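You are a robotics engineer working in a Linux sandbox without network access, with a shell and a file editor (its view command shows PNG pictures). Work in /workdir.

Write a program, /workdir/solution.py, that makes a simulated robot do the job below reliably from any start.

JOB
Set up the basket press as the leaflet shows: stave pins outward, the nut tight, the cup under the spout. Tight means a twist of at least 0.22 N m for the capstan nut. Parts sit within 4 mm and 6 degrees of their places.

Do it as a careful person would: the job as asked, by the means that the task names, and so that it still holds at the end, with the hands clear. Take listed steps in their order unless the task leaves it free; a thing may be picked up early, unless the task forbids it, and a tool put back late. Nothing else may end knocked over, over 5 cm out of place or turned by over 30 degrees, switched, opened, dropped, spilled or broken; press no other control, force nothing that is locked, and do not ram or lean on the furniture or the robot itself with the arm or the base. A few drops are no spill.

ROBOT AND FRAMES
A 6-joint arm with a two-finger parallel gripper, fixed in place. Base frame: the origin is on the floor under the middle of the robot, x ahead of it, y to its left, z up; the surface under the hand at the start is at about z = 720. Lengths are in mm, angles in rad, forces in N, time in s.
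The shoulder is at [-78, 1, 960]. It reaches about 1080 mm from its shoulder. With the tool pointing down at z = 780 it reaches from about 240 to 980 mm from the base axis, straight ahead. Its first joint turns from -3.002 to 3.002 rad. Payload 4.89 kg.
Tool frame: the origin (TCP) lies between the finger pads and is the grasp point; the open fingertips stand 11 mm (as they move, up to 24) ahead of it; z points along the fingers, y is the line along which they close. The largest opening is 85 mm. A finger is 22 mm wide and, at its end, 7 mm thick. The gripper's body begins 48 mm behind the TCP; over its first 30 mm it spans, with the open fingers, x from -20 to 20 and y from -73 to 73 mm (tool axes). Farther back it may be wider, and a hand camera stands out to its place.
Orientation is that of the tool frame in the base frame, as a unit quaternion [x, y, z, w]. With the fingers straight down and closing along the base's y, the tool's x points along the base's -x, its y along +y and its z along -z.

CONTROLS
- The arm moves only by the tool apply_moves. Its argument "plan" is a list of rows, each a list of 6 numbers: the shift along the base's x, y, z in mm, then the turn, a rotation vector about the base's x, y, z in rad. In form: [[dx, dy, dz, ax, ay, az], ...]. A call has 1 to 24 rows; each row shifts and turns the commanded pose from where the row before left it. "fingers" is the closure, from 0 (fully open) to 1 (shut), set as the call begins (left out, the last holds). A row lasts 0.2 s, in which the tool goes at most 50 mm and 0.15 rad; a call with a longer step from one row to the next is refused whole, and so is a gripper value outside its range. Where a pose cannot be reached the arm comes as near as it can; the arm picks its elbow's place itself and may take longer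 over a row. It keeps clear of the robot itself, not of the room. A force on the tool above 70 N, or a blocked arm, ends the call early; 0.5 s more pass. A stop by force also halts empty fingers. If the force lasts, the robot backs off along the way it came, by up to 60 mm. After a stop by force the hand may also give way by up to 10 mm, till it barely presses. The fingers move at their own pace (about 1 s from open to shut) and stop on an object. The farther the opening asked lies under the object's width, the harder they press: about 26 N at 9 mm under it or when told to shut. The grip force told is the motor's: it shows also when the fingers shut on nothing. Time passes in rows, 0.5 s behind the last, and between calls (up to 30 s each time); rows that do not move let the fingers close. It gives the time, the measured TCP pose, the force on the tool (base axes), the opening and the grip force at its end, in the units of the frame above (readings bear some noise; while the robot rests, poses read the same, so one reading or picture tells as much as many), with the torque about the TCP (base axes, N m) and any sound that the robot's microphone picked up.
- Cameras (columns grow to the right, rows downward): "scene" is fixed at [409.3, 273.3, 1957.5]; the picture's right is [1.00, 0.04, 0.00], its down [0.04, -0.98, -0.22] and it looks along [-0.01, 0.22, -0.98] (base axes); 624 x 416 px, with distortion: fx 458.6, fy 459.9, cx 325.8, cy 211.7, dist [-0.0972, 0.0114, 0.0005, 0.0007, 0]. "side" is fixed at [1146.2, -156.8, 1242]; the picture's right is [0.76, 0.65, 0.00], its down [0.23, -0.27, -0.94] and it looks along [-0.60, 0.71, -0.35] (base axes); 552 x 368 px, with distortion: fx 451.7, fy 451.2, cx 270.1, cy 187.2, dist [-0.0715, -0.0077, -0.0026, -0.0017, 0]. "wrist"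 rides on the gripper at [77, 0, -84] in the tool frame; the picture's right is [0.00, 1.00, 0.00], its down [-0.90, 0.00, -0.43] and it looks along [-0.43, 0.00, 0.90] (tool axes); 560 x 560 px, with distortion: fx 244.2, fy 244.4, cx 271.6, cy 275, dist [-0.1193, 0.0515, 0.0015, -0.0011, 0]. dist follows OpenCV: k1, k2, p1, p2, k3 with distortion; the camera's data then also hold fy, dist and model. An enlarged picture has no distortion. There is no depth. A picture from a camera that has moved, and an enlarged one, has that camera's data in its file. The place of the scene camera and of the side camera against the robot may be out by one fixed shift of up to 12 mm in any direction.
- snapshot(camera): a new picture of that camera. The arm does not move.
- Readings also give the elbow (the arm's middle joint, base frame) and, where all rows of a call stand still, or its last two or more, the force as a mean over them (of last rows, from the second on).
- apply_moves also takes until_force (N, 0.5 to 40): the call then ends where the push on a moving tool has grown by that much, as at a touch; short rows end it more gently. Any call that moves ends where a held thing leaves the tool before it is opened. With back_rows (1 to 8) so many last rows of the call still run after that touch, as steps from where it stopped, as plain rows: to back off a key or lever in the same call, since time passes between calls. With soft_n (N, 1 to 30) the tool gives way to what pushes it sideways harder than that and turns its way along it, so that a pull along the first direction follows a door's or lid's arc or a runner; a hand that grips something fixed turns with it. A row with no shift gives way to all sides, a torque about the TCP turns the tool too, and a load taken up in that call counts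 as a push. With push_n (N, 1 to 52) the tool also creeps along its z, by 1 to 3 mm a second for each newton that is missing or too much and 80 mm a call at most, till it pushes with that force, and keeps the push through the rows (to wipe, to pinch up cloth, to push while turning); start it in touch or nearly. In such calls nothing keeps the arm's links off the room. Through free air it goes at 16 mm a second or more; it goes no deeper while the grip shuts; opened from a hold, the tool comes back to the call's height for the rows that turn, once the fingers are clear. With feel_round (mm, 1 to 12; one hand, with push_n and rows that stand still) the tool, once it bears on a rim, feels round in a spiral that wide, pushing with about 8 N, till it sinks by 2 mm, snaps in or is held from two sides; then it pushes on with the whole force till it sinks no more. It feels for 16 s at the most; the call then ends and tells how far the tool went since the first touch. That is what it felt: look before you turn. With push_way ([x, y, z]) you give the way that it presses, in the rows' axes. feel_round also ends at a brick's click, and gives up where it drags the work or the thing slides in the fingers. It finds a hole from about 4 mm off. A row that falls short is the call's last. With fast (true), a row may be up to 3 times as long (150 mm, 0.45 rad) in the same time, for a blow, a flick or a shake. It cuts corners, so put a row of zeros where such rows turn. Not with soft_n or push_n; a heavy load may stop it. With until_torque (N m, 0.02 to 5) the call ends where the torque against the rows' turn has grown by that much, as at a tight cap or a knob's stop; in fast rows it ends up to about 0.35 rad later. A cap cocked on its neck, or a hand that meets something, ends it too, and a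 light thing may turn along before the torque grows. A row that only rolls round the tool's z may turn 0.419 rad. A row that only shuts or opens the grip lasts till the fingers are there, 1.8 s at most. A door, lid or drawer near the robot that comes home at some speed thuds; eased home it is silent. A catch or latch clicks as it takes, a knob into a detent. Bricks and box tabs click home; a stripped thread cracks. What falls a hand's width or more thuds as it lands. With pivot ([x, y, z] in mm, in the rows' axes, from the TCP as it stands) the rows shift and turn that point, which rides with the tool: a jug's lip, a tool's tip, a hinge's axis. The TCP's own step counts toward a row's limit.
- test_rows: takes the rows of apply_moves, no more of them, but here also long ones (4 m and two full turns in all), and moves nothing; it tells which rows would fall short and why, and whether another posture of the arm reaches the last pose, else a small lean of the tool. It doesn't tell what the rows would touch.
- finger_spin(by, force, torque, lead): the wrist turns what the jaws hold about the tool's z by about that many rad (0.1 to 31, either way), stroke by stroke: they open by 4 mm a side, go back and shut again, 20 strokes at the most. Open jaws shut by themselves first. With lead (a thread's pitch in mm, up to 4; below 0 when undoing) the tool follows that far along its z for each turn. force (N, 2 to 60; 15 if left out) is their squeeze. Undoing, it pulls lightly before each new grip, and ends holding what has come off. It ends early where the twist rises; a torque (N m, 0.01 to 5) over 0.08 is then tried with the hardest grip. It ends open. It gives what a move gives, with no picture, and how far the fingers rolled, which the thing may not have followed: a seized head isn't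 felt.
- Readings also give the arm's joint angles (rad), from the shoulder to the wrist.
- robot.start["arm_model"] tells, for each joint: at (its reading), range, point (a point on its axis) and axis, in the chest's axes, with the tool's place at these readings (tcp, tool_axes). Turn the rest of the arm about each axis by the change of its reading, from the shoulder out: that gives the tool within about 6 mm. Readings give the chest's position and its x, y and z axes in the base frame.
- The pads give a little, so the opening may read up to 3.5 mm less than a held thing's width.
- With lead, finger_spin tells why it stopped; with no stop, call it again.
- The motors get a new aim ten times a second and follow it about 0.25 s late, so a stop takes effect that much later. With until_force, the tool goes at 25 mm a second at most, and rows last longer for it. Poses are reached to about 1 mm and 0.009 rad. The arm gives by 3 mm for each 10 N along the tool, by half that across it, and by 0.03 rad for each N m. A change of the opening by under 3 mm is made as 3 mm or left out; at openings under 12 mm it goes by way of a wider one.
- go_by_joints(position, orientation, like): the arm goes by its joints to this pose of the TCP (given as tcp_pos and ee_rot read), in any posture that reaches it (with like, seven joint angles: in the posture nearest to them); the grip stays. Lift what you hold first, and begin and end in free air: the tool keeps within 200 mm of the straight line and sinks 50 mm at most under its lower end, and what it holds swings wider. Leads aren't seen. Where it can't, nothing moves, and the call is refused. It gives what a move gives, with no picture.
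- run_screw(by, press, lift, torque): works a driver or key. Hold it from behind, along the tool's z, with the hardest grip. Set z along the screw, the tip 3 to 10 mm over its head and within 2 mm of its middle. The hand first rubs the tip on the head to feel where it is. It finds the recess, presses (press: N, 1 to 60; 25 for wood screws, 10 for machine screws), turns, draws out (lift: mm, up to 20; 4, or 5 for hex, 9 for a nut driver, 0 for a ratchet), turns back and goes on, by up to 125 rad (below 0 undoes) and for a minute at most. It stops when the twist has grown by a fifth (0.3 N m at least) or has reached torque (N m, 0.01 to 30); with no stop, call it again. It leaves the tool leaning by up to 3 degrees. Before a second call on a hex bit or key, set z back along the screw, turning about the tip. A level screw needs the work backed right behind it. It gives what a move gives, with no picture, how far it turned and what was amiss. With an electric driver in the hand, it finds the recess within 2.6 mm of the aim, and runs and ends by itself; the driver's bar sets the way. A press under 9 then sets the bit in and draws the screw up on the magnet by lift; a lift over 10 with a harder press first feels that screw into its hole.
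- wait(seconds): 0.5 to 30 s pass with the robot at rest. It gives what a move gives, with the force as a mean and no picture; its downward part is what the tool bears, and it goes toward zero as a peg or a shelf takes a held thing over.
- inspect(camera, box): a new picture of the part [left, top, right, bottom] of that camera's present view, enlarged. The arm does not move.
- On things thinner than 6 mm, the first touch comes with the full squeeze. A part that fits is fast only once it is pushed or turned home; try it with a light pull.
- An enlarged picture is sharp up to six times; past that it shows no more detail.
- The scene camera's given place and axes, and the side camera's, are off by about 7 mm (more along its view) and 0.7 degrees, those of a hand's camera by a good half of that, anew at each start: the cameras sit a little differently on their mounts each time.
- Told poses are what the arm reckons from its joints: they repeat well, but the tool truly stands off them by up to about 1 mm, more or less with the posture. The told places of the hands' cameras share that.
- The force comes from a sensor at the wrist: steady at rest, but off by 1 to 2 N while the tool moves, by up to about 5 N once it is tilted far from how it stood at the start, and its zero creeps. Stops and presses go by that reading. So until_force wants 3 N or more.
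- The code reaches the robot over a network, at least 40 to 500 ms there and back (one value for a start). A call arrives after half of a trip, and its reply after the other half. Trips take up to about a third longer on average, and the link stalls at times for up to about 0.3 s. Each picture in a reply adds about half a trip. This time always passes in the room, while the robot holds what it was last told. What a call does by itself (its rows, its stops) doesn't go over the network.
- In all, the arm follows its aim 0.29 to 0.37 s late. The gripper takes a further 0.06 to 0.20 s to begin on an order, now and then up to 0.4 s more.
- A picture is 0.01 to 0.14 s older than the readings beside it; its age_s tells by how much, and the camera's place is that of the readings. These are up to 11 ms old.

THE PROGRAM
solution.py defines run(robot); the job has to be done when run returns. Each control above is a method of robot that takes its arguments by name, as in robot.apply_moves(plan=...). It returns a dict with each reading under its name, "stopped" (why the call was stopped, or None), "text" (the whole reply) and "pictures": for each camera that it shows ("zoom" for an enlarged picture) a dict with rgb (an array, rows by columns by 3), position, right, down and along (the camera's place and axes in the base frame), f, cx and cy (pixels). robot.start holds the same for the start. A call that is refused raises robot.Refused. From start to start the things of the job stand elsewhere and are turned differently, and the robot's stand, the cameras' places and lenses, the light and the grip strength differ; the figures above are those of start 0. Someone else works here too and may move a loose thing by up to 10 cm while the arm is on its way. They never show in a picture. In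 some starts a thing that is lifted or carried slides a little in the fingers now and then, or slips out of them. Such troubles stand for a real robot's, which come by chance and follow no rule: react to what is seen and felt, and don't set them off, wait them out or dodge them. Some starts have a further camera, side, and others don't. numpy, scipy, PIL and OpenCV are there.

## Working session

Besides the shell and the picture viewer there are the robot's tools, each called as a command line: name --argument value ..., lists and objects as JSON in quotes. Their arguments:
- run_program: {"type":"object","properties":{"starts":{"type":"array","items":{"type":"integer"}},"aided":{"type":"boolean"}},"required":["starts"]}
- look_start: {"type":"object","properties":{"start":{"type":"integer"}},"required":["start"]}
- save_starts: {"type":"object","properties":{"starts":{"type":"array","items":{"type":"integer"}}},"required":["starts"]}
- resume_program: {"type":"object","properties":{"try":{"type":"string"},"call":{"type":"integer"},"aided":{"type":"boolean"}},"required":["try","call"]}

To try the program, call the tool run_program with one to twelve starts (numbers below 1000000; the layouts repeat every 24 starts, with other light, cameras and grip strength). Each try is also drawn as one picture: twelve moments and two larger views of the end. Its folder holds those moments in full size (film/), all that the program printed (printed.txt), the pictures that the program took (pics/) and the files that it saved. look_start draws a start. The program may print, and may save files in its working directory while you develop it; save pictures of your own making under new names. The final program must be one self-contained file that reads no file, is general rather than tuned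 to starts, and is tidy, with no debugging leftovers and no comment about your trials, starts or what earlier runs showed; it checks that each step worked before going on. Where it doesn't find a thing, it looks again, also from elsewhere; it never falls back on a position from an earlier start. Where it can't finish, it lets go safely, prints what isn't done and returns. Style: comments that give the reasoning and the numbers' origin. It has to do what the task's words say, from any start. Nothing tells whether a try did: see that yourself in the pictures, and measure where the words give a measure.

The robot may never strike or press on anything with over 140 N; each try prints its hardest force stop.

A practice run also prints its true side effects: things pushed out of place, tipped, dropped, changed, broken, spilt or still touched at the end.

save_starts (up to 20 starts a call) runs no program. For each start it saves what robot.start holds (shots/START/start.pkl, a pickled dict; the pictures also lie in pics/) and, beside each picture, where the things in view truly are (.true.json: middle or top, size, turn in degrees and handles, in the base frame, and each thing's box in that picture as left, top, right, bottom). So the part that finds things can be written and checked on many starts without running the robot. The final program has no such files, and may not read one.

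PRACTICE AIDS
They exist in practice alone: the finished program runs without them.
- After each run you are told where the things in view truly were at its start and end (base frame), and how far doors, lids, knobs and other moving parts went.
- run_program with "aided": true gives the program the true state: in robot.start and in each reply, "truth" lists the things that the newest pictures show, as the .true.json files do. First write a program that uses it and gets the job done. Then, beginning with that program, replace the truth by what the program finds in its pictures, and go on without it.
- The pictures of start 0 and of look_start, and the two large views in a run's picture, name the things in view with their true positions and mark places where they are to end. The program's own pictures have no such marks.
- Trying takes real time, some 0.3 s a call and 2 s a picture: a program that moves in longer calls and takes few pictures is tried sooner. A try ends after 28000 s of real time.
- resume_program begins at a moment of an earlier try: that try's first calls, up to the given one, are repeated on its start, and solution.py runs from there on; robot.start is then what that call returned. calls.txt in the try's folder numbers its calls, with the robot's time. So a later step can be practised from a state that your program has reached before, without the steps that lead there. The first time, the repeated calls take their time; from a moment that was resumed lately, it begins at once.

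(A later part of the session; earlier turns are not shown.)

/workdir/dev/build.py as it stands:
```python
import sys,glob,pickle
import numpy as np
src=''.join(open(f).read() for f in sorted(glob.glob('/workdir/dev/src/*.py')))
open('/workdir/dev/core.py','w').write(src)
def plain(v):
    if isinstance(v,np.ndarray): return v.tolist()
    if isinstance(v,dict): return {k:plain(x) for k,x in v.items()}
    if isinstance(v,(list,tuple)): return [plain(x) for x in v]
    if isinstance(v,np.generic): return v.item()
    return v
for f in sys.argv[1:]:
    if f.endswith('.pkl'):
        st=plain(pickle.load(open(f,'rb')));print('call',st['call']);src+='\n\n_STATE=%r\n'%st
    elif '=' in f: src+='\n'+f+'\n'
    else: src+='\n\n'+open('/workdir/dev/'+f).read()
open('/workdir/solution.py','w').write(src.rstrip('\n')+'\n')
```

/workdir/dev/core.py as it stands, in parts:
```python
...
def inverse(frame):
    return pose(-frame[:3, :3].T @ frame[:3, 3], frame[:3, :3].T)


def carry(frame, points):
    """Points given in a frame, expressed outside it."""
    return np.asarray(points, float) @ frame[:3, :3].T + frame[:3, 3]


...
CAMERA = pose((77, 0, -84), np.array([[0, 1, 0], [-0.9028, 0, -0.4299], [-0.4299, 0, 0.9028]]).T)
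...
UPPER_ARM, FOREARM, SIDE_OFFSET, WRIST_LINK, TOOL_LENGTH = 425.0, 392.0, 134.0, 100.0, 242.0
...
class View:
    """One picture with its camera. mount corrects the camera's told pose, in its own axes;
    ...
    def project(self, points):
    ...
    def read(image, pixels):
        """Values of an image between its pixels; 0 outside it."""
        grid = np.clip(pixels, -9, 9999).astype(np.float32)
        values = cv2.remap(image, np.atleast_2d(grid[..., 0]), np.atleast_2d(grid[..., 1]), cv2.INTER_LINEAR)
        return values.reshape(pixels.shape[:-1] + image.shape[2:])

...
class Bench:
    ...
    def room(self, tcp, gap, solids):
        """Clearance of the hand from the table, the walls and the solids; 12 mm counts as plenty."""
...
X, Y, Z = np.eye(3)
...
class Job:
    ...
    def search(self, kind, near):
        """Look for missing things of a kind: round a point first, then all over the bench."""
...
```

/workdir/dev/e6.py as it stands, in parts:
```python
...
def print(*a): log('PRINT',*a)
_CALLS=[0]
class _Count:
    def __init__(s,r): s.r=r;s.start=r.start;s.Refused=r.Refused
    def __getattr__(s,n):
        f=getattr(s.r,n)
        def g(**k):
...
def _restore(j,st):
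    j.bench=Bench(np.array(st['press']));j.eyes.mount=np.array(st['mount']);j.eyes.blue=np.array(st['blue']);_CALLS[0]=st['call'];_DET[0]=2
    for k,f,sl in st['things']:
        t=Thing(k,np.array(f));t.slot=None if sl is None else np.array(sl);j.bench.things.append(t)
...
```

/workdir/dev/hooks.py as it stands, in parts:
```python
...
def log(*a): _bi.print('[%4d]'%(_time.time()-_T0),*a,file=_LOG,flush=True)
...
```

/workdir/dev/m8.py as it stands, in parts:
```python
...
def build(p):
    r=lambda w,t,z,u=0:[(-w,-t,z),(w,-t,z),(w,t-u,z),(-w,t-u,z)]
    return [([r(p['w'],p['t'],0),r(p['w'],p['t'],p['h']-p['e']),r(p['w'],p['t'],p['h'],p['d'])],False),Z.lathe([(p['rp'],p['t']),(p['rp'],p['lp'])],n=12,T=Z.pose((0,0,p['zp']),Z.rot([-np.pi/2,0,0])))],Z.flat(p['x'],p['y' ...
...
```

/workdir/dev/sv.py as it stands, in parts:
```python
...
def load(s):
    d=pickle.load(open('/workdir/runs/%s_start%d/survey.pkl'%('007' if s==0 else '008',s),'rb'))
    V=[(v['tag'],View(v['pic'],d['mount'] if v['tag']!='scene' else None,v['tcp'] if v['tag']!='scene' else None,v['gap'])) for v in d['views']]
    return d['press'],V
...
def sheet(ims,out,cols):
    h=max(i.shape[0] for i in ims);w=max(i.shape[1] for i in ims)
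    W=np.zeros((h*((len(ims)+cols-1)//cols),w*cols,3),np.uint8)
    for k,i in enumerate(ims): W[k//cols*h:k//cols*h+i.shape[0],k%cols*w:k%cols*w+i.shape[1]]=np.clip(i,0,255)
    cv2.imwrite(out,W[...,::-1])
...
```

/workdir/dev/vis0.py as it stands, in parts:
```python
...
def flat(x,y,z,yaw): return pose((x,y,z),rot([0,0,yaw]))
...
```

```bash
cd /workdir/dev; python3 - <<'EOF'
s=open('e6.py').read()
s=s.replace("def __init__(s,r): s.r=r;s.start=r.start;s.Refused=r.Refused","""def __init__(s,r):
        s.r=r;s.start=r.start;s.Refused=r.Refused;s.extra=0
        if 'wrist' not in (r.start.get('pictures') or {}): s.start=dict(r.start,pictures=r.snapshot(camera='wrist')['pictures']);_CALLS[0]+=1""")
s=s.replace("_CALLS[0]=st['call']","_CALLS[0]+=st['call']")
open('e6.py','w').write(s)
EOF
python3 build.py hooks.py e6.py ../runs/011_start0/state_nut.pkl e7.py
```

```text
call 733
```

resume_program --try "011_start0" --call 733

```text
start 0: the program ran to its end; ended at 1500 s after 174 calls; force stops 0; side effects: none; picture: runs/013_start0/film.png
truly, at the start (base frame, mm): press stave middle [252.0, 820.0, 769.0], turned 85.0 degrees; press stave middle [357.0, 455.0, 769.0], turned 23.0 degrees; press stave middle [286.0, 585.0, 769.0], turned -53.0 degrees; press stave middle [115.0, 783.0, 769.0], turned 106.0 degrees; press stave middle [430.0, 769.0, 769.0], turned 69.0 degrees; press stave middle [48.0, 440.0, 769.0], turned 17.0 degrees; press stave middle [289.0, 652.0, 769.0], turned 57.0 degrees; press stave middle [302.0, 748.0, 769.0], turned 33.0 degrees; press stave middle [222.0, 639.0, 769.0], turned -25.0 degrees; press stave middle [142.0, 640.0, 769.0], turned 53.0 degrees; steel hoop middle [831.0, 629.0, 729.0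], turned 85.0 degrees; pulp bag middle [-39.0, 493.0, 745.0], turned 61.0 degrees; half plate middle [675.0, 417.0, 734.0], turned -126.0 degrees; pressing block middle [514.0, 406.0, 735.0], turned 93.0 degrees; pulp bag middle [236.0, 480.0, 745.0], turned 154.0 degrees; half plate middle [808.0, 442.0, 734.0], turned -12.0 degrees
truly, at the end (base frame, mm): press stave middle [389.0, 553.0, 841.0], turned 144.0 degrees; press stave middle [388.0, 667.0, 841.0], turned 36.0 degrees; press stave middle [497.0, 588.0, 841.0], turned -108.0 degrees; press stave middle [472.0, 553.0, 841.0], turned -144.0 degrees; press stave middle [431.0, 680.0, 841.0], turned 0.0 degrees; press stave middle [364.0, 588.0, 841.0], turned 108.0 degrees; press stave middle [363.0, 632.0, 841.0], turned 72.0 degrees; press stave middle [497.0, 631.0, 841.0], turned -71.0 degrees; press stave middle [431.0, 540.0, 841.0], turned 180.0 degrees; press stave middle [471.0, 667.0, 841.0], turned -36.0 degrees; steel hoop middle [431.0, 611.0, 873.0], turned 0.0 degrees; pulp bag middle [430.0, 577.0, 835.0], turned 180.0 degrees; half plate middle [429.0, 578.0, 874.0], turned -180.0 degrees; pressing block middle [451.0, 610.0, 903.0], turned -2.0 degrees; pulp bag middle [429.0, 643.0, 835.0], turned 1.0 degrees; half plate middle [429.0, 644.0, 874.0], turned 0.0 degrees
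```

```bash
cd /workdir/runs; d=$(ls -d */ | tail -1); echo $d; cut -c1-210 $d/log.txt | sed 's/; the commanded.*//' | head -120
```

```text
013_start0/
[   1] PICK nut [-460.57   18.72   13.5 ] tilt 0 pad [ 0.  0. 21.] w 32 48 call 734
[   3]      rows t=1102 16 48 {} -> [-30.2 629.  864.4] F [-0.3 -0.4  0.1] T [ 0.07 -0.07  0.  ] gap 48.5 0.1 
[   4]    fit nut moved [-0.05 -0.08  0.    0.   -0.    0.13] score 0.81 v001
[   9]      rows t=1110 3 0 {} -> [-30.2 629.  754.9] F [ 0.34 -0.17  0.01] T [0.06 0.05 0.  ] gap 32.0 25.7 
[  13]   INSERT [  0.  -0. 218.] 30 call 743
[  18]    load ok [ 0.09 -0.1  -0.    0.07  0.21 -0.13] now 0.62 before 0.61 seen-held [-0.1   0.37  0.07  0.24 -0.46 -0.14] v002
[  22]    press [ 0.15 -0.24 -0.27]
[  26]      rows t=1123 13 None {'until_force': 4} -> [430.9 610.6 982.1] F [ 0.4 -0.4 -2.3] T [0.08 0.   0.  ] gap 32.0 26.1 stopped in row 7: touch
[  26]    lower 9.5 F [ 0.4 -0.4 -2.3]
[  26] nut at [  0.49  -0.44 227.2   -0.32   0.01  30.2 ]
[  27]      rows t=1124 3 37 {} -> [430.9 610.5 982.1] F [ 0.54 -0.19 -0.73] T [0.   0.07 0.  ] gap 37.6 0.0 
[  30] seen [  0.24  -0.22 227.3   -0.32   0.01  30.44] 0.5929542838541224 v003
[  30] rolls [np.float64(0.30442477290198894), np.float64(-2.8371678806878045)] 0.4044247729019889
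[  33]      rows t=1133 24 46 {} -> [ 431.   610.2 1012.9] F [ 0.1 -0.2 -0.8] T [0.02 0.01 0.01] gap 46.4 0.0 
[  37]      rows t=1138 3 0 {} -> [430.9 610.3 981.3] F [ 0.11 -1.19 -0.07] T [ 0.09 -0.05  0.  ] gap 32.0 25.9 
[  41]      rows t=1142 14 None {'until_torque': 0.15} -> [431.  609.7 980.8] F [ 2.05 -3.43 -0.2 ] T [ 0.08 -0.06  0.03] gap 32.0 26.2 
[  45]      rows t=1145 14 None {'until_torque': 0.15} -> [430.8 609.2 980.7] F [-0.61 -3.53 -0.07] T [ 0.05 -0.04  0.03] gap 32.0 25.5 
[  49]      rows t=1149 14 None {'until_torque': 0.15} -> [430.2 608.9 980.8] F [-0.28 -6.12 -0.03] T [-0.05 -0.02  0.03] gap 32.0 26.2 
[  53]      rows t=1152 14 None {'until_torque': 0.15} -> [429.8 609.  980.7] F [-3.8  -7.3  -0.03] T [ 0.01 -0.09  0.04] gap 32.0 26.0 
[  57]      rows t=1156 14 None {'until_torque': 0.15} -> [429.4 609.4 980.6] F [-2.34 -4.04  0.07] T [0.14 0.09 0.03] gap 32.0 25.8 
[  61]      rows t=1159 14 None {'until_torque': 0.15} -> [429.2 609.8 980.5] F [-2.07 -4.12 -0.27] T [0.18 0.13 0.03] gap 32.0 25.6 
[  65]      rows t=1162 14 None {'until_torque': 0.15} -> [429.1 610.4 979.9] F [-2.88 -1.24 -0.13] T [0.13 0.03 0.02] gap 32.0 26.4 
[  70]      rows t=1166 14 None {'until_torque': 0.15} -> [429.5 610.7 979.8] F [-3.68 -1.28 -0.23] T [ 0.14 -0.09  0.03] gap 32.0 25.8 
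[  74]      rows t=1170 14 None {'until_torque': 0.15} -> [430.2 610.6 979.5] F [ 0.   -0.46 -0.69] T [ 0.08  0.   -0.02] gap 32.0 25.9 
[  78]      rows t=1174 14 None {'until_torque': 0.15} -> [430.4 610.5 979.5] F [-0.84 -1.37 -6.21] T [0.1  0.07 0.03] gap 32.0 25.8 
[  80]      rows t=1176 3 46 {} -> [430.2 610.6 978.8] F [-0.3  -0.72 -0.38] T [ 0.08 -0.05  0.  ] gap 46.4 0.0 
[  82] seen [ -0.11  -0.51 225.1   -0.32   0.1   65.61] 0.5999432532674224 v004
[  82] rolls [np.float64(-0.309272800181412), np.float64(2.8323198534083813)] -0.2092728001814119
[  85]      rows t=1184 24 46 {} -> [ 430.6  610.5 1009.5] F [-0.3 -0.7 -0.1] T [ 0.1  -0.07  0.  ] gap 46.4 0.1 
[  89]      rows t=1188 3 0 {} -> [430.6 610.7 979.4] F [-0.58 -0.22 -0.1 ] T [0.11 0.01 0.  ] gap 32.0 26.1 
[  93]      rows t=1192 14 None {'until_torque': 0.15} -> [431.1 610.3 979.2] F [ 0.14 -4.28  0.08] T [0.16 0.03 0.04] gap 32.0 25.7 
[  98]      rows t=1195 14 None {'until_torque': 0.15} -> [431.  609.8 979.3] F [ 2.34 -3.29  0.04] T [ 0.14 -0.01  0.04] gap 32.0 26.0 
[ 103]      rows t=1199 14 None {'until_torque': 0.15} -> [431.1 609.2 979.2] F [-0.08 -5.74 -0.39] T [-0.17  0.05  0.05] gap 32.0 26.1 
[ 107]      rows t=1202 14 None {'until_torque': 0.15} -> [430.1 609.  978.9] F [-0.31 -5.5   0.22] T [-0.14 -0.03  0.03] gap 32.0 26.2 
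[ 111]      rows t=1206 14 None {'until_torque': 0.15} -> [429.6 609.  978.8] F [-2.95 -5.93 -0.16] T [-0.01  0.11  0.03] gap 32.0 25.8 
[ 115]      rows t=1209 14 None {'until_torque': 0.15} -> [429.5 609.1 978.8] F [-2.69 -6.59 -0.07] T [0.04 0.13 0.03] gap 32.0 25.7 
[ 116]      rows t=1211 3 46 {} -> [429.5 609.1 978.8] F [-0.12 -0.8  -0.04] T [ 0.08 -0.04 -0.02] gap 46.4 0.1 
[ 118] seen [  -0.16   -0.36  224.25   -0.11   -0.36 -115.31] 0.5704880605679977 v005
[ 118] rolls [np.float64(2.8483296330830554), np.float64(-0.2932630205067376)] 2.9483296330830555
[ 122]      rows t=1218 24 46 {} -> [ 430.4  610.7 1010.7] F [ 0.  -0.5  0.1] T [ 0.09 -0.01  0.  ] gap 46.4 0.1 
[ 126]      rows t=1224 3 0 {} -> [430.6 611.1 978.9] F [-0.17 -0.25  1.39] T [ 0.07 -0.03  0.  ] gap 32.0 25.8 
[ 130]      rows t=1227 14 None {'until_torque': 0.15} -> [431.3 610.6 978.9] F [-0.25 -3.53  1.  ] T [ 0.12 -0.05  0.04] gap 32.0 25.7 
[ 134]      rows t=1231 14 None {'until_torque': 0.15} -> [431.6 609.9 978.8] F [ 0.15 -5.86  1.03] T [0.17 0.   0.03] gap 32.0 25.7 
[ 138]      rows t=1234 14 None {'until_torque': 0.15} -> [431.2 609.2 978.7] F [-1.03 -5.41  1.18] T [-0.12 -0.06  0.04] gap 32.0 26.1 
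[ 142]      rows t=1238 14 None {'until_torque': 0.15} -> [430.4 608.6 978.4] F [-0.96 -8.15  1.39] T [-0.13 -0.01  0.04] gap 32.0 26.1 
[ 145]      rows t=1241 14 None {'until_torque': 0.15} -> [429.7 608.6 978.1] F [-3.53 -8.72  1.85] T [-0.18 -0.05  0.04] gap 32.0 25.7 
[ 149]      rows t=1244 14 None {'until_torque': 0.15} -> [429.5 608.8 978. ] F [-2.51 -5.99  1.52] T [0.05 0.2  0.03] gap 32.0 25.9 
[ 151]      rows t=1246 3 46 {} -> [429.6 608.7 978. ] F [ 0.33 -0.6  -0.48] T [0.14 0.03 0.01] gap 46.4 0.0 
[ 153] seen [ -0.18  -0.27 223.37  -0.32   0.09  65.02] 0.5789891345122841 v006
[ 153] rolls [np.float64(-0.29907011508198333), np.float64(2.8425225385078097)] -0.19907011508198338
[ 156]      rows t=1254 24 46 {} -> [ 430.9  611.  1008.6] F [-0.1 -0.3 -0.1] T [ 0.08 -0.03  0.  ] gap 46.4 0.0 
[ 160]      rows t=1259 3 0 {} -> [430.3 610.9 977.7] F [ 0.01 -0.55 -0.09] T [-0.01 -0.04  0.  ] gap 32.0 25.7 
[ 164]      rows t=1262 14 None {'until_torque': 0.15} -> [430.7 610.5 977.6] F [ 2.85 -0.24 -0.29] T [0.11 0.02 0.02] gap 32.0 25.9 
[ 168]      rows t=1266 14 None {'until_torque': 0.15} -> [430.9 609.7 977.1] F [ 2.89 -3.56 -0.34] T [ 0.16 -0.05  0.03] gap 32.0 26.0 
[ 172]      rows t=1269 14 None {'until_torque': 0.15} -> [431.  609.3 977. ] F [ 3.51 -2.36 -0.71] T [-0.15  0.04  0.03] gap 32.0 26.0 
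[ 176]      rows t=1273 14 None {'until_torque': 0.15} -> [430.6 609.  976.9] F [ 0.54 -6.41 -0.47] T [-0.07 -0.03  0.03] gap 32.0 26.2 
[ 180]      rows t=1276 14 None {'until_torque': 0.15} -> [429.8 608.9 976.8] F [ 0.7  -6.52 -0.29] T [-0.11 -0.07  0.04] gap 32.0 25.4 
[ 184]      rows t=1280 14 None {'until_torque': 0.15} -> [429.7 609.  976.8] F [-2.15 -6.94 -0.23] T [-0.09 -0.07  0.03] gap 32.0 25.8 
[ 186]      rows t=1282 3 46 {} -> [429.7 609.  976.8] F [ 0.15 -0.66 -0.22] T [0.11 0.01 0.01] gap 46.4 0.0 
[ 187] seen [  -0.14   -0.4   222.73   -0.1    -0.36 -114.13] 0.5841141713787837 v007
[ 187] rolls [np.float64(2.827802383772464), np.float64(-0.3137902698173286)] 2.9278023837724643
[ 191]      rows t=1289 24 46 {} -> [ 430.3  610.6 1008.1] F [ 0.  -0.5 -0.7] T [ 0.11 -0.03  0.  ] gap 46.4 0.1 
[ 195]      rows t=1294 3 0 {} -> [430.6 611.3 976.3] F [ 0.2  -0.69 -0.28] T [ 0.1  -0.12  0.01] gap 32.0 25.5 
[ 198]      rows t=1298 14 None {'until_torque': 0.15} -> [431.3 610.9 976.2] F [ 3.15 -0.52 -0.55] T [ 0.19 -0.07  0.05] gap 32.0 25.6 
[ 202]      rows t=1301 14 None {'until_torque': 0.15} -> [431.5 609.9 976.1] F [ 2.7  -3.35 -0.07] T [ 0.11 -0.07  0.05] gap 32.0 25.9 
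[ 206]      rows t=1304 14 None {'until_torque': 0.15} -> [431.4 609.  975.9] F [ 2.65 -5.88 -0.26] T [-0.06  0.02  0.06] gap 32.0 25.5 
[ 210]      rows t=1308 14 None {'until_torque': 0.15} -> [430.5 608.4 975.6] F [-0.17 -9.25 -0.41] T [-0.08 -0.08  0.05] gap 32.0 25.7 
[ 214]      rows t=1311 14 None {'until_torque': 0.15} -> [429.5 608.3 975.4] F [-2.3  -9.64 -0.39] T [-0.02  0.12  0.03] gap 32.0 25.9 
[ 218]      rows t=1315 14 None {'until_torque': 0.15} -> [429.3 608.6 975.4] F [-2.44 -8.99 -0.14] T [-0.15 -0.09  0.04] gap 32.0 25.9 
[ 219]      rows t=1317 3 46 {} -> [429.3 608.6 975.4] F [-0.04 -0.24 -0.09] T [ 0.04 -0.04  0.01] gap 46.4 0.0 
[ 221] seen [ -0.05  -0.52 221.91  -0.32   0.08  64.88] 0.5902598511595328 v008
[ 221] rolls [np.float64(-0.29662337897974544), np.float64(2.8449692746100483)] -0.19662337897974533
[ 224]      rows t=1324 24 46 {} -> [ 430.4  611.1 1007.1] F [-0.4  0.1  0. ] T [ 0.   -0.09  0.  ] gap 46.4 0.1 
[ 227]      rows t=1329 3 0 {} -> [430.2 610.5 976.4] F [ 0.29 -0.86  0.58] T [ 0.12 -0.03  0.01] gap 32.0 25.5 
[ 231]      rows t=1333 14 None {'until_torque': 0.15} -> [430.5 610.2 976.2] F [-0.28 -3.89 -0.04] T [0.16 0.03 0.04] gap 32.0 25.8 
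[ 234]      rows t=1336 14 None {'until_torque': 0.15} -> [430.7 609.8 976.2] F [-1.04 -4.1  -0.06] T [ 0.11 -0.09  0.04] gap 32.0 25.7 
[ 238]      rows t=1340 14 None {'until_torque': 0.15} -> [430.6 609.4 976. ] F [-0.52 -4.16  0.09] T [0.21 0.   0.04] gap 32.0 25.7 
[ 241]      rows t=1343 14 None {'until_torque': 0.15} -> [430.4 609.2 975.9] F [-1.1  -6.25  0.05] T [-0.13 -0.1   0.04] gap 32.0 26.1 
[ 245]      rows t=1346 14 None {'until_torque': 0.15} -> [430.  609.3 975.7] F [-0.16 -4.07 -0.19] T [0.02 0.18 0.03] gap 32.0 25.8 
[ 248]      rows t=1350 14 None {'until_torque': 0.15} -> [429.9 609.3 975.7] F [-2.56 -4.46 -0.2 ] T [0.03 0.05 0.03] gap 32.0 26.2 
[ 249]      rows t=1352 3 46 {} -> [430.  609.3 975.7] F [ 0.07 -0.47 -0.19] T [ 0.06 -0.01  0.  ] gap 46.4 0.1 
[ 251] seen [  -0.15   -0.25  220.77   -0.09   -0.36 -114.8 ] 0.5937958725747093 v009
[ 251] rolls [np.float64(2.8394452107008), np.float64(-0.30214744288899326)] 2.9394452107008
[ 254]      rows t=1359 24 46 {} -> [ 430.4  610.6 1007.1] F [ 0.  -0.5  0.2] T [ 0.1  -0.03  0.  ] gap 46.4 0.1 
[ 258]      rows t=1364 3 0 {} -> [430.6 611.6 974.9] F [ 0.75 -1.2  -0.11] T [ 0.15 -0.03  0.01] gap 32.0 25.3 
[ 262]      rows t=1368 14 None {'until_torque': 0.15} -> [431.4 610.9 974.6] F [ 2.85 -0.97  0.  ] T [ 0.17 -0.04  0.03] gap 32.0 25.1 
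[ 266]      rows t=1371 14 None {'until_torque': 0.15} -> [431.4 610.  974.4] F [ 5.02 -3.4  -0.32] T [ 0.14 -0.12  0.05] gap 32.0 25.7 
[ 269]      rows t=1374 14 None {'until_torque': 0.15} -> [431.2 608.9 974.4] F [ 2.31 -6.28 -0.24] T [ 0.03 -0.12  0.  ] gap 32.0 26.0 
[ 273]      rows t=1378 14 None {'until_torque': 0.15} -> [430.5 608.6 974.1] F [  0.43 -10.07  -0.14] T [-0.12 -0.04  0.05] gap 32.0 26.2 
[ 277]      rows t=1381 14 None {'until_torque': 0.15} -> [429.9 608.5 974.2] F [  0.01 -10.36  -0.51] T [-0.06  0.18  0.03] gap 32.0 25.7 
[ 281]      rows t=1385 14 None {'until_torque': 0.15} -> [429.7 608.7 974.2] F [ -2.65 -10.4   -0.12] T [-0.09  0.13  0.04] gap 32.0 25.5 
[ 283]      rows t=1387 3 46 {} -> [429.8 608.7 974.2] F [ 0.16 -0.45 -0.17] T [ 0.07 -0.02  0.01] gap 46.4 0.1 
[ 285] seen [  0.09  -0.49 219.9   -0.32   0.08  65.8 ] 0.5861751111668247 v010
[ 285] rolls [np.float64(-0.31270189348481003), np.float64(2.8288907601049833)] -0.21270189348480997
[ 288]      rows t=1394 24 46 {} -> [ 429.8  611.1 1005.9] F [-0.6 -0.7 -0.2] T [ 0.13 -0.1   0.  ] gap 46.4 0.1 
[ 291]      rows t=1399 3 0 {} -> [430.4 610.9 973.8] F [-0.8  -0.24  0.17] T [0.16 0.04 0.  ] gap 32.0 25.9 
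[ 295]      rows t=1402 14 None {'until_torque': 0.15} -> [431.2 610.6 973.6] F [-0.04 -1.09 -0.02] T [ 0.17 -0.04  0.03] gap 32.0 26.0 
[ 299]      rows t=1406 14 None {'until_torque': 0.15} -> [431.2 610.  973.4] F [ 2.27 -3.65 -0.32] T [ 0.18 -0.08  0.04] gap 32.0 25.6 
[ 303]      rows t=1409 14 None {'until_torque': 0.15} -> [431.1 609.1 973.2] F [ 0.32 -3.63 -0.22] T [-0.06  0.02  0.04] gap 32.0 25.9 
[ 310]      rows t=1413 14 None {'until_torque': 0.15} -> [430.6 608.7 973. ] F [-0.37 -6.48  0.26] T [-0.09 -0.03  0.04] gap 32.0 25.4 
[ 314]      rows t=1416 14 None {'until_torque': 0.15} -> [429.8 608.9 972.9] F [-2.85 -6.99  0.05] T [-0.12 -0.06  0.02] gap 32.0 26.1 
[ 317]      rows t=1420 14 None {'until_torque': 0.15} -> [429.6 608.9 972.8] F [-3.02 -7.27  0.  ] T [-0.07 -0.07  0.03] gap 32.0 26.0 
[ 319]      rows t=1422 3 46 {} -> [429.6 608.9 972.8] F [ 0.11 -0.75  0.08] T [ 0.16 -0.02  0.  ] gap 46.4 0.0 
[ 321] seen [  -0.03   -0.68  219.4    -0.08   -0.37 -115.05] 0.560961995743734 v011
[ 321] rolls [np.float64(2.8438828146748563), np.float64(-0.29770983891493685)] 2.9438828146748564
[ 324]      rows t=1429 24 46 {} -> [ 430.7  610.9 1004.2] F [ 0.1 -1.  -0.2] T [ 0.18 -0.02  0.01] gap 46.4 0.0 
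[ 327]      rows t=1434 3 0 {} -> [430.3 610.7 974.8] F [-1.25 -0.55  0.14] T [0.14 0.   0.02] gap 32.0 25.8 
[ 331]      rows t=1437 14 None {'until_torque': 0.15} -> [430.7 610.3 974.6] F [-0.32 -0.82  0.14] T [ 0.29  0.02 -0.03] gap 32.0 25.6 
[ 335]      rows t=1441 14 None {'until_torque': 0.15} -> [430.8 609.9 974.3] F [ 0.65 -3.63  0.31] T [ 0.21 -0.2   0.06] gap 32.0 25.9 
[ 339]      rows t=1444 14 None {'until_torque': 0.15} -> [430.7 609.1 974.3] F [-0.42 -4.21  0.38] T [ 0.09 -0.17  0.05] gap 32.0 25.6 
[ 343]      rows t=1448 14 None {'until_torque': 0.15} -> [430.3 608.9 974.1] F [-0.84 -7.12  0.57] T [-0.18  0.05  0.02] gap 32.0 25.5 
[ 347]      rows t=1451 14 None {'until_torque': 0.15} -> [429.8 609.2 973.6] F [-2.62 -4.69  1.19] T [0.01 0.18 0.03] gap 32.0 25.8 
[ 351]      rows t=1455 14 None {'until_torque': 0.15} -> [429.7 609.3 973.5] F [-2.53 -4.77 -0.21] T [ 0.07  0.15 -0.02] gap 32.0 25.8 
[ 353]      rows t=1457 3 46 {} -> [429.8 609.3 973.6] F [-0.05 -0.74 -0.25] T [ 0.15 -0.02  0.01] gap 46.4 0.0 
[ 354] STEP cup call 884
[ 355] PICK cup [178.45 130.67  20.9 ] tilt 23 pad [ 0.  0. 30.] w 54.5 70.5 call 884
[ 359]      rows t=1465 24 70.5 {} -> [ 592.3  729.1 1021. ] F [-1.2 -0.6 -0.2] T [ 0.11 -0.21 -0.11] gap 70.4 0.0 
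[ 361]    fit cup moved [ 0.46  0.82  0.    0.   -0.   -1.26] score 0.71 v012
[ 369]      rows t=1476 3 0 {} -> [608.4 737.9 760.8] F [-1.12 -0.96  2.47] T [ 0.08 -0.03 -0.06] gap 53.2 25.9 the forearm leant on something, up to 10 N
[ 372]   INSERT [132.7  -0.   12. ] 105 call 894
```

```bash
cd /workdir/runs; cut -c1-210 013_start0/log.txt | sed 's/; the commanded.*//' | tail -n +121; grep -h "leant" 011_*/log.txt | cut -c1-200 | head; python3 -c "
import pickle;s=pickle.load(open('/workdir/shots/0/start.pkl','rb'));print(s['arm_model'])"
```

```text
[ 377]    load SLIP [ 0.68  1.09 -1.69  3.96 -1.37  0.  ] now 0.48 before 0.29 seen-held [0.19 0.15 1.31 0.78 0.02 0.1 ] v013
[ 382]    press [-0.96 -0.15  0.01]
[ 387]      rows t=1494 5 None {'until_force': 4} -> [564.7 611.1 774.4] F [1.1 0.1 0.8] T [0.   0.04 0.04] gap 53.2 25.4 stopped in row 5: touch
[ 387]    lower -0.4 F [1.1 0.1 0.8]
[ 388]      rows t=1495 3 67.5 {} -> [564.7 611.1 774.4] F [0.78 0.06 0.27] T [0.01 0.03 0.05] gap 68.0 0.1 
[ 389]      rows t=1496 3 67.5 {} -> [564.7 611.1 774.3] F [0.76 0.08 0.24] T [0.03 0.07 0.05] gap 68.0 0.2 
[ 391]    fit cup moved [ 0.3  -0.13  0.    0.   -0.    0.8 ] score 0.73 v014
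{'at': [1.56224, 0.1508, 0.0, 1.48196, 1.63223, 1.5708, 1.56294], 'range': [[-2.96706, 2.96706], [-1.65806, 1.95477], [0.0, 0.0], [0.03491, 2.86234], [-1.15192, 4.76475], [-2.96706, 2.96706], [-3.05433, 3.05433]], 'point': [[60.0, 0.0, 0.0], [-78.0, 1.2, 0.0], [-78.0, 1.2, 0.0], [53.5, 63.9, 420.2], [56.9, 455.1, 395.9], [-70.1, 456.2, 395.9], [-69.3, 556.2, 295.9]], 'axis': [[0.0, 0.0, 1.0], [-1.0, 0.0086, 0.0], [0.0, 0.0, 0.0], [-1.0, 0.0086, 0.0], [1.0, -0.0086, 0.0], [-0.0086, -1.0, 0.0004], [-0.0001, -0.0004, -1.0]], 'slides': [False, False, False, False, False, False, False], 'tcp': [-69.3, 556.1, 153.9], 'tool_axes': [[-1.0, 0.0006, 0.0001], [0.0006, 1.0, -0.0004], [-0.0001, -0.0004, -1.0]]}
```

View /workdir/runs/013_start0/film.png

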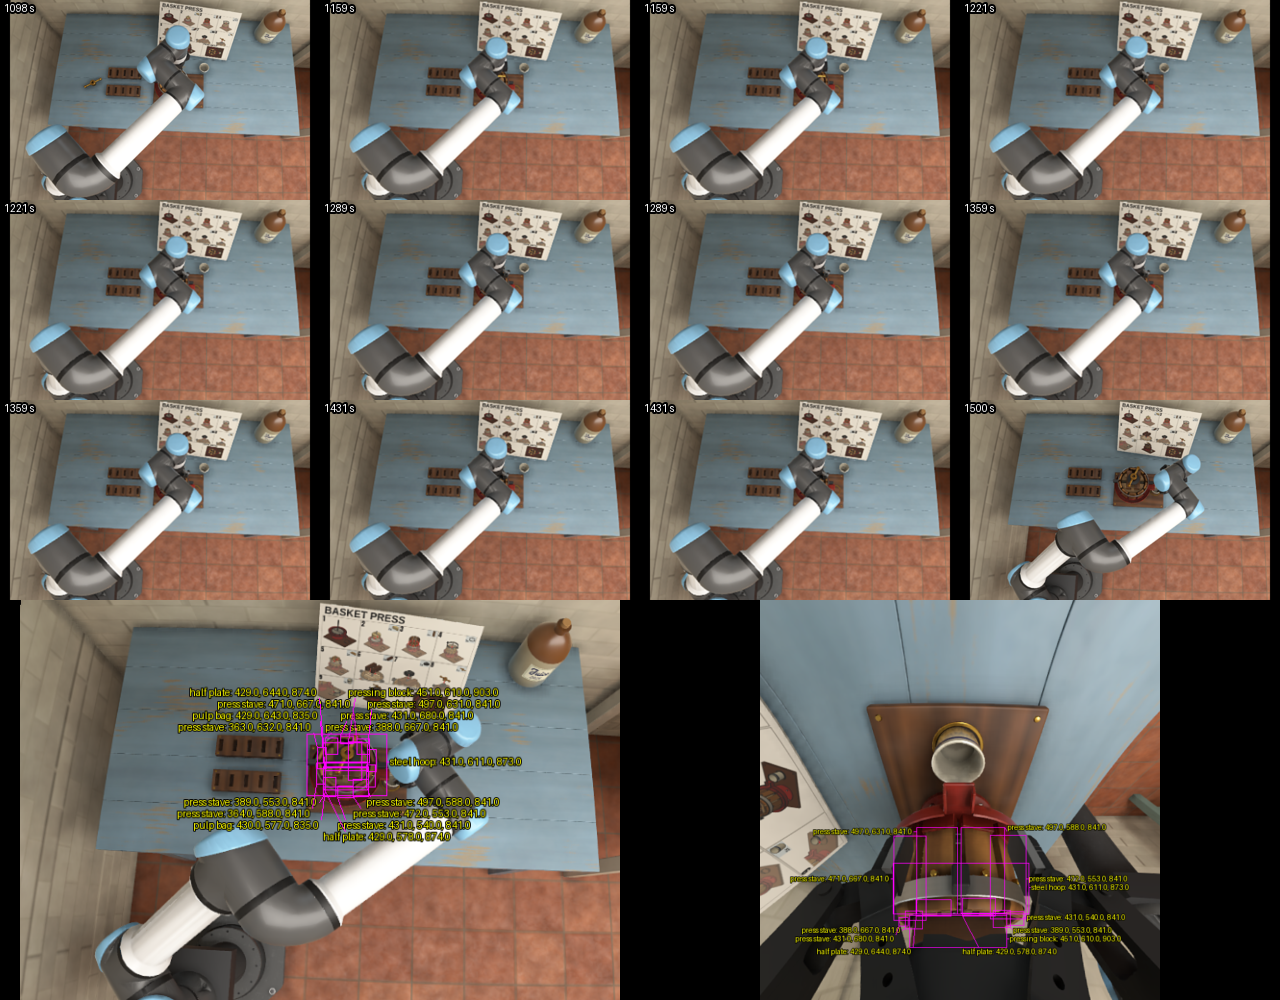

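```bash
cd /workdir
cd runs/011_start5; ls pics | head -8; ls pics | wc -l; f=$(ls pics/*.json | sed -n 40p); cat $f; grep -c inspect calls.txt; cat /workdir/dev/sv.py
```

```text
000_scene.json
000_scene.png
000_side.json
000_side.png
000_wrist.json
000_wrist.png
001_scene.json
001_scene.png
962
{"position": [600.1, 373.2, 1158.7], "right": [-0.5623, 0.8269, 0.0024], "down": [0.746, 0.506, 0.433], "along": [0.3569, 0.2453, -0.9014], "f": 436.6, "cx": 279.9, "cy": 448.5, "age_s": 0.046}477
import sys,pickle,json
sys.path.insert(0,'/workdir/dev')
from core import *
np.set_printoptions(suppress=True,precision=2,linewidth=200)
STARTS=[0,1,2,3,4,5,6,7,8,9,10,16,17]
def load(s):
    d=pickle.load(open('/workdir/runs/%s_start%d/survey.pkl'%('007' if s==0 else '008',s),'rb'))
    V=[(v['tag'],View(v['pic'],d['mount'] if v['tag']!='scene' else None,v['tcp'] if v['tag']!='scene' else None,v['gap'])) for v in d['views']]
    return d['press'],V
def truth(s):
    return json.load(open('/workdir/shots/%d/pics/000_scene.true.json'%s))['things']
def sheet(ims,out,cols):
    h=max(i.shape[0] for i in ims);w=max(i.shape[1] for i in ims)
    W=np.zeros((h*((len(ims)+cols-1)//cols),w*cols,3),np.uint8)
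    for k,i in enumerate(ims): W[k//cols*h:k//cols*h+i.shape[0],k%cols*w:k%cols*w+i.shape[1]]=np.clip(i,0,255)
    cv2.imwrite(out,W[...,::-1])
def mosaic(P,views,res=2.,z=0,ext=(-800,750,-380,480)):
    xs=np.arange(ext[0],ext[1],res);ys=np.arange(ext[3],ext[2],-res);X,Y=np.meshgrid(xs,ys)
    G=carry(P,np.stack([X,Y,np.full_like(X,z)],-1));best=np.full(X.shape,1e9);out=np.zeros(X.shape+(3,),np.float32)
    for v in views:
        px=v.project(G);d=length(G[...,:2]-v.eye[:2]);d[~v.inside(px)]=2e9
        m=d<best;out[m]=View.read(v.rgb,px)[m];best=np.minimum(best,d)
    return out
if __name__=='__main__':
    ims=[]
    for s in map(int,sys.argv[1:]):
        P,V=load(s);im=mosaic(P,[v for t,v in V if t=='survey'])
        cv2.putText(im,str(s),(5,20),0,.7,(255,255,0),2)
        for x in range(-800,750,100):
            for y in range(-300,480,100): cv2.circle(im,((x+800)//2,(480-y)//2),1,(0,255,0),-1)
        ims.append(im)
    sheet(ims,'/tmp/a.png',2)
```

```bash
cd /workdir/dev; cat > hd.py <<'EOF'
# held-stave dataset from runs/011
from sv import *
import re
def picture(d,i):
    j=json.load(open('%s/pics/%03d_zoom.json'%(d,i)));j['rgb']=cv2.imread('%s/pics/%03d_zoom.png'%(d,i))[...,::-1];return j
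def holds(s,kind='stave'):
    d='/workdir/runs/011_start%d'%s;st=pickle.load(open(d+'/state_stave.pkl','rb'))
    idx={};n=0
    for l in open(d+'/calls.txt'):
        w=l.split()
        if w[3] in('inspect','snapshot'): n+=1;idx[int(w[0])]=n
    L=open(d+'/log.txt').read().split('\n');out=[]
    P=[i for i,l in enumerate(L) if 'PICK' in l]+[len(L)]
    for a,b in zip(P,P[1:]):
        if 'PICK '+kind not in L[a]: continue
        c=int(L[a].split()[-1]);seq=[];pics=[idx[k] for k in sorted(idx) if k>c]
        ev=[]
        for l in L[a+1:b]:
            if ' fit ' in l: ev.append(('fit',l))
            if re.search(r'rows t=\d+ 3 0 ',l): ev.append(('grasp',l))
            if '   load ' in l: ev.append(('load',l))
            if '   press ' in l: ev.append(('press',l))
            if '   lower ' in l: ev.append(('lower',float(l.split('lower')[1].split()[0])))
            if 'SEARCH' in l: break
        k=0;item=[]
        for e,l in ev:
            if e=='lower':
                if item: item[-1]['lower'].append(l)
                continue
            if e!='fit':
                p=picture(d,pics[k]);v=View(p,st['mount'],None,10,st['blue']);v.tcp=v.told@inverse(CAMERA)
                item.append(dict(e=e,view=v,pic=pics[k],lower=[]))
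            k+=1
        if len(item)>1: out.append(item)
    return st,out
if __name__=='__main__':
    D={}
    for s in (0,2,4,5):
        st,H=holds(s);D[s]=(st,H);print(s,len(H),sum(map(len,H)))
    pickle.dump(D,open('/tmp/held.pkl','wb'))
EOF
python3 hd.py; cat > t10.py <<'EOF'
from sv import *
D=pickle.load(open('/tmp/held.pkl','rb'))
# strips along the centre line, in a common virtual camera
rows=[]
for s in map(int,sys.argv[1:]):
    strips=[]
    for h in D[s][1]:
        for it in h:
            v=it['view'];ang=np.linspace(-0.62,0.30,640)[::-1];ys=np.linspace(-0.11,0.11,44)
            A,Yy=np.meshgrid(ang,ys,indexing='ij')
            pts=np.stack([Yy,-np.sin(A),np.cos(A)],-1)*150
            im=View.read(v.rgb,v.project(carry(v.camera,pts)))
            im=np.clip(im*1.4,0,255).astype(np.uint8).copy()
            cv2.putText(im,it['e'][0]+(str(round(it['lower'][0])) if it['lower'] else ''),(0,14),0,.5,(255,255,0),1)
            strips.append(im)
        strips.append(np.zeros((640,6,3),np.uint8))
    rows.append(np.concatenate(strips,1)[:,:1800])
sheet(rows,'/tmp/a.png',1)
EOF
python3 t10.py 2 4
```

```text
Traceback (most recent call last):
  File "/workdir/dev/hd.py", line 39, in <module>
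    st,H=holds(s);D[s]=(st,H);print(s,len(H),sum(map(len,H)))
         ~~~~~^^^
  File "/workdir/dev/hd.py", line 31, in holds
    p=picture(d,pics[k]);v=View(p,st['mount'],None,10,st['blue']);v.tcp=v.told@inverse(CAMERA)
  File "/workdir/dev/hd.py", line 5, in picture
    j=json.load(open('%s/pics/%03d_zoom.json'%(d,i)));j['rgb']=cv2.imread('%s/pics/%03d_zoom.png'%(d,i))[...,::-1];return j
                ~~~~^^^^^^^^^^^^^^^^^^^^^^^^^^^^^^^^
FileNotFoundError: [Errno 2] No such file or directory: '/workdir/runs/011_start0/pics/044_zoom.json'
Traceback (most recent call last):
  File "/workdir/dev/t10.py", line 2, in <module>
    D=pickle.load(open('/tmp/held.pkl','rb'))
                  ~~~~^^^^^^^^^^^^^^^^^^^^^^
FileNotFoundError: [Errno 2] No such file or directory: '/tmp/held.pkl'
```

View /tmp/a.png

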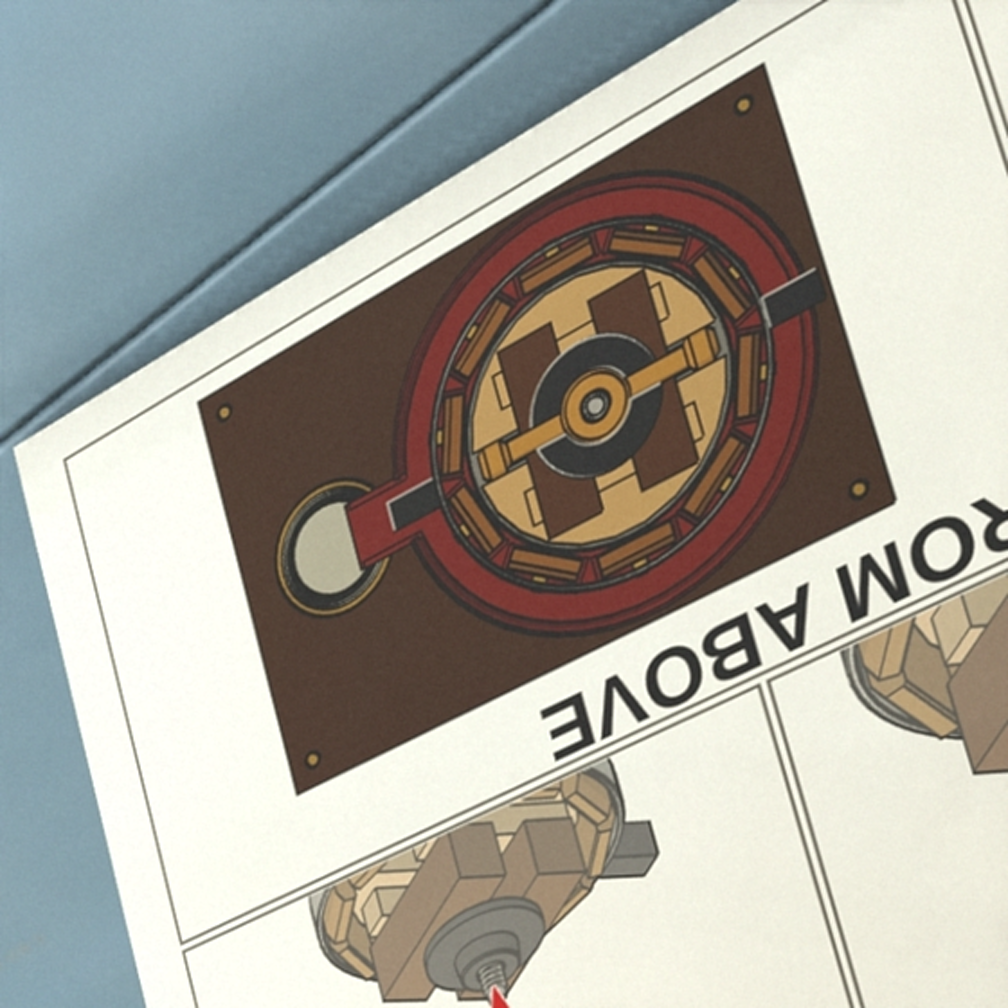

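```bash
cd /workdir/runs; ls 011_start0/pics | grep png | tr '\n' ' ' | cut -c1-900; echo; grep -v apply 011_start0/calls.txt | head -30 | tr '\n' ';'
```

```text
000_scene.png 000_side.png 000_wrist.png 001_scene.png 005_zoom.png 008_zoom.png 010_zoom.png 013_zoom.png 017_zoom.png 019_zoom.png 021_zoom.png 024_zoom.png 026_zoom.png 028_zoom.png 031_zoom.png 033_zoom.png 035_zoom.png 038_zoom.png 040_zoom.png 042_zoom.png 045_zoom.png 047_zoom.png 049_zoom.png 052_zoom.png 054_zoom.png 056_zoom.png 059_zoom.png 061_zoom.png 063_zoom.png 067_zoom.png 073_zoom.png 078_zoom.png 082_zoom.png 090_zoom.png 094_zoom.png 1001_zoom.png 1003_zoom.png 1005_zoom.png 1007_zoom.png 1009_zoom.png 1011_zoom.png 1013_zoom.png 1015_zoom.png 1017_zoom.png 1019_zoom.png 1021_zoom.png 1023_zoom.png 1025_zoom.png 1027_zoom.png 1029_zoom.png 1031_zoom.png 1033_zoom.png 1035_zoom.png 1037_zoom.png 1040_zoom.png 1044_zoom.png 1046_zoom.png 1048_zoom.png 104_zoom.png 1050_zoom.png 1052_zoom.png 1054_zoom.png 1056_zoom.png 1058_zoom.png 1060_zoom.png 1062_zoom.png 1064_zoom

1 0.1 s snapshot;4 6.8 s inspect;6 11.3 s inspect;8 14.8 s inspect;10 18.3 s inspect;13 24.9 s inspect;15 26.9 s inspect;17 28.8 s inspect;19 30.8 s inspect;21 32.7 s inspect;23 34.6 s inspect;25 36.3 s inspect;27 38.0 s inspect;29 39.8 s inspect;31 41.6 s inspect;33 43.3 s inspect;35 45.3 s inspect;37 47.2 s inspect;39 49.1 s inspect;41 50.9 s inspect;43 52.6 s inspect;45 54.4 s inspect;47 56.2 s inspect;49 58.8 s inspect;51 60.6 s inspect;53 63.0 s inspect;56 94.8 s inspect;61 103.0 s inspect;65 111.0 s inspect;68 114.7 s inspect;
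```

```bash
cd /workdir/dev; python3 - <<'EOF'
s=open('hd.py').read()
s=s.replace("idx={};n=0","import glob;Z=sorted(int(f.split('/')[-1].split('_')[0]) for f in glob.glob(d+'/pics/*_zoom.png'));idx={};n=0")
s=s.replace("if w[3] in('inspect','snapshot'): n+=1;idx[int(w[0])]=n","if w[3]=='inspect': idx[int(w[0])]=Z[n];n+=1")
open('hd.py','w').write(s)
EOF
python3 hd.py && python3 t10.py 2 4
```

```text
0 14 49
2 13 42
4 8 24
5 17 70
```

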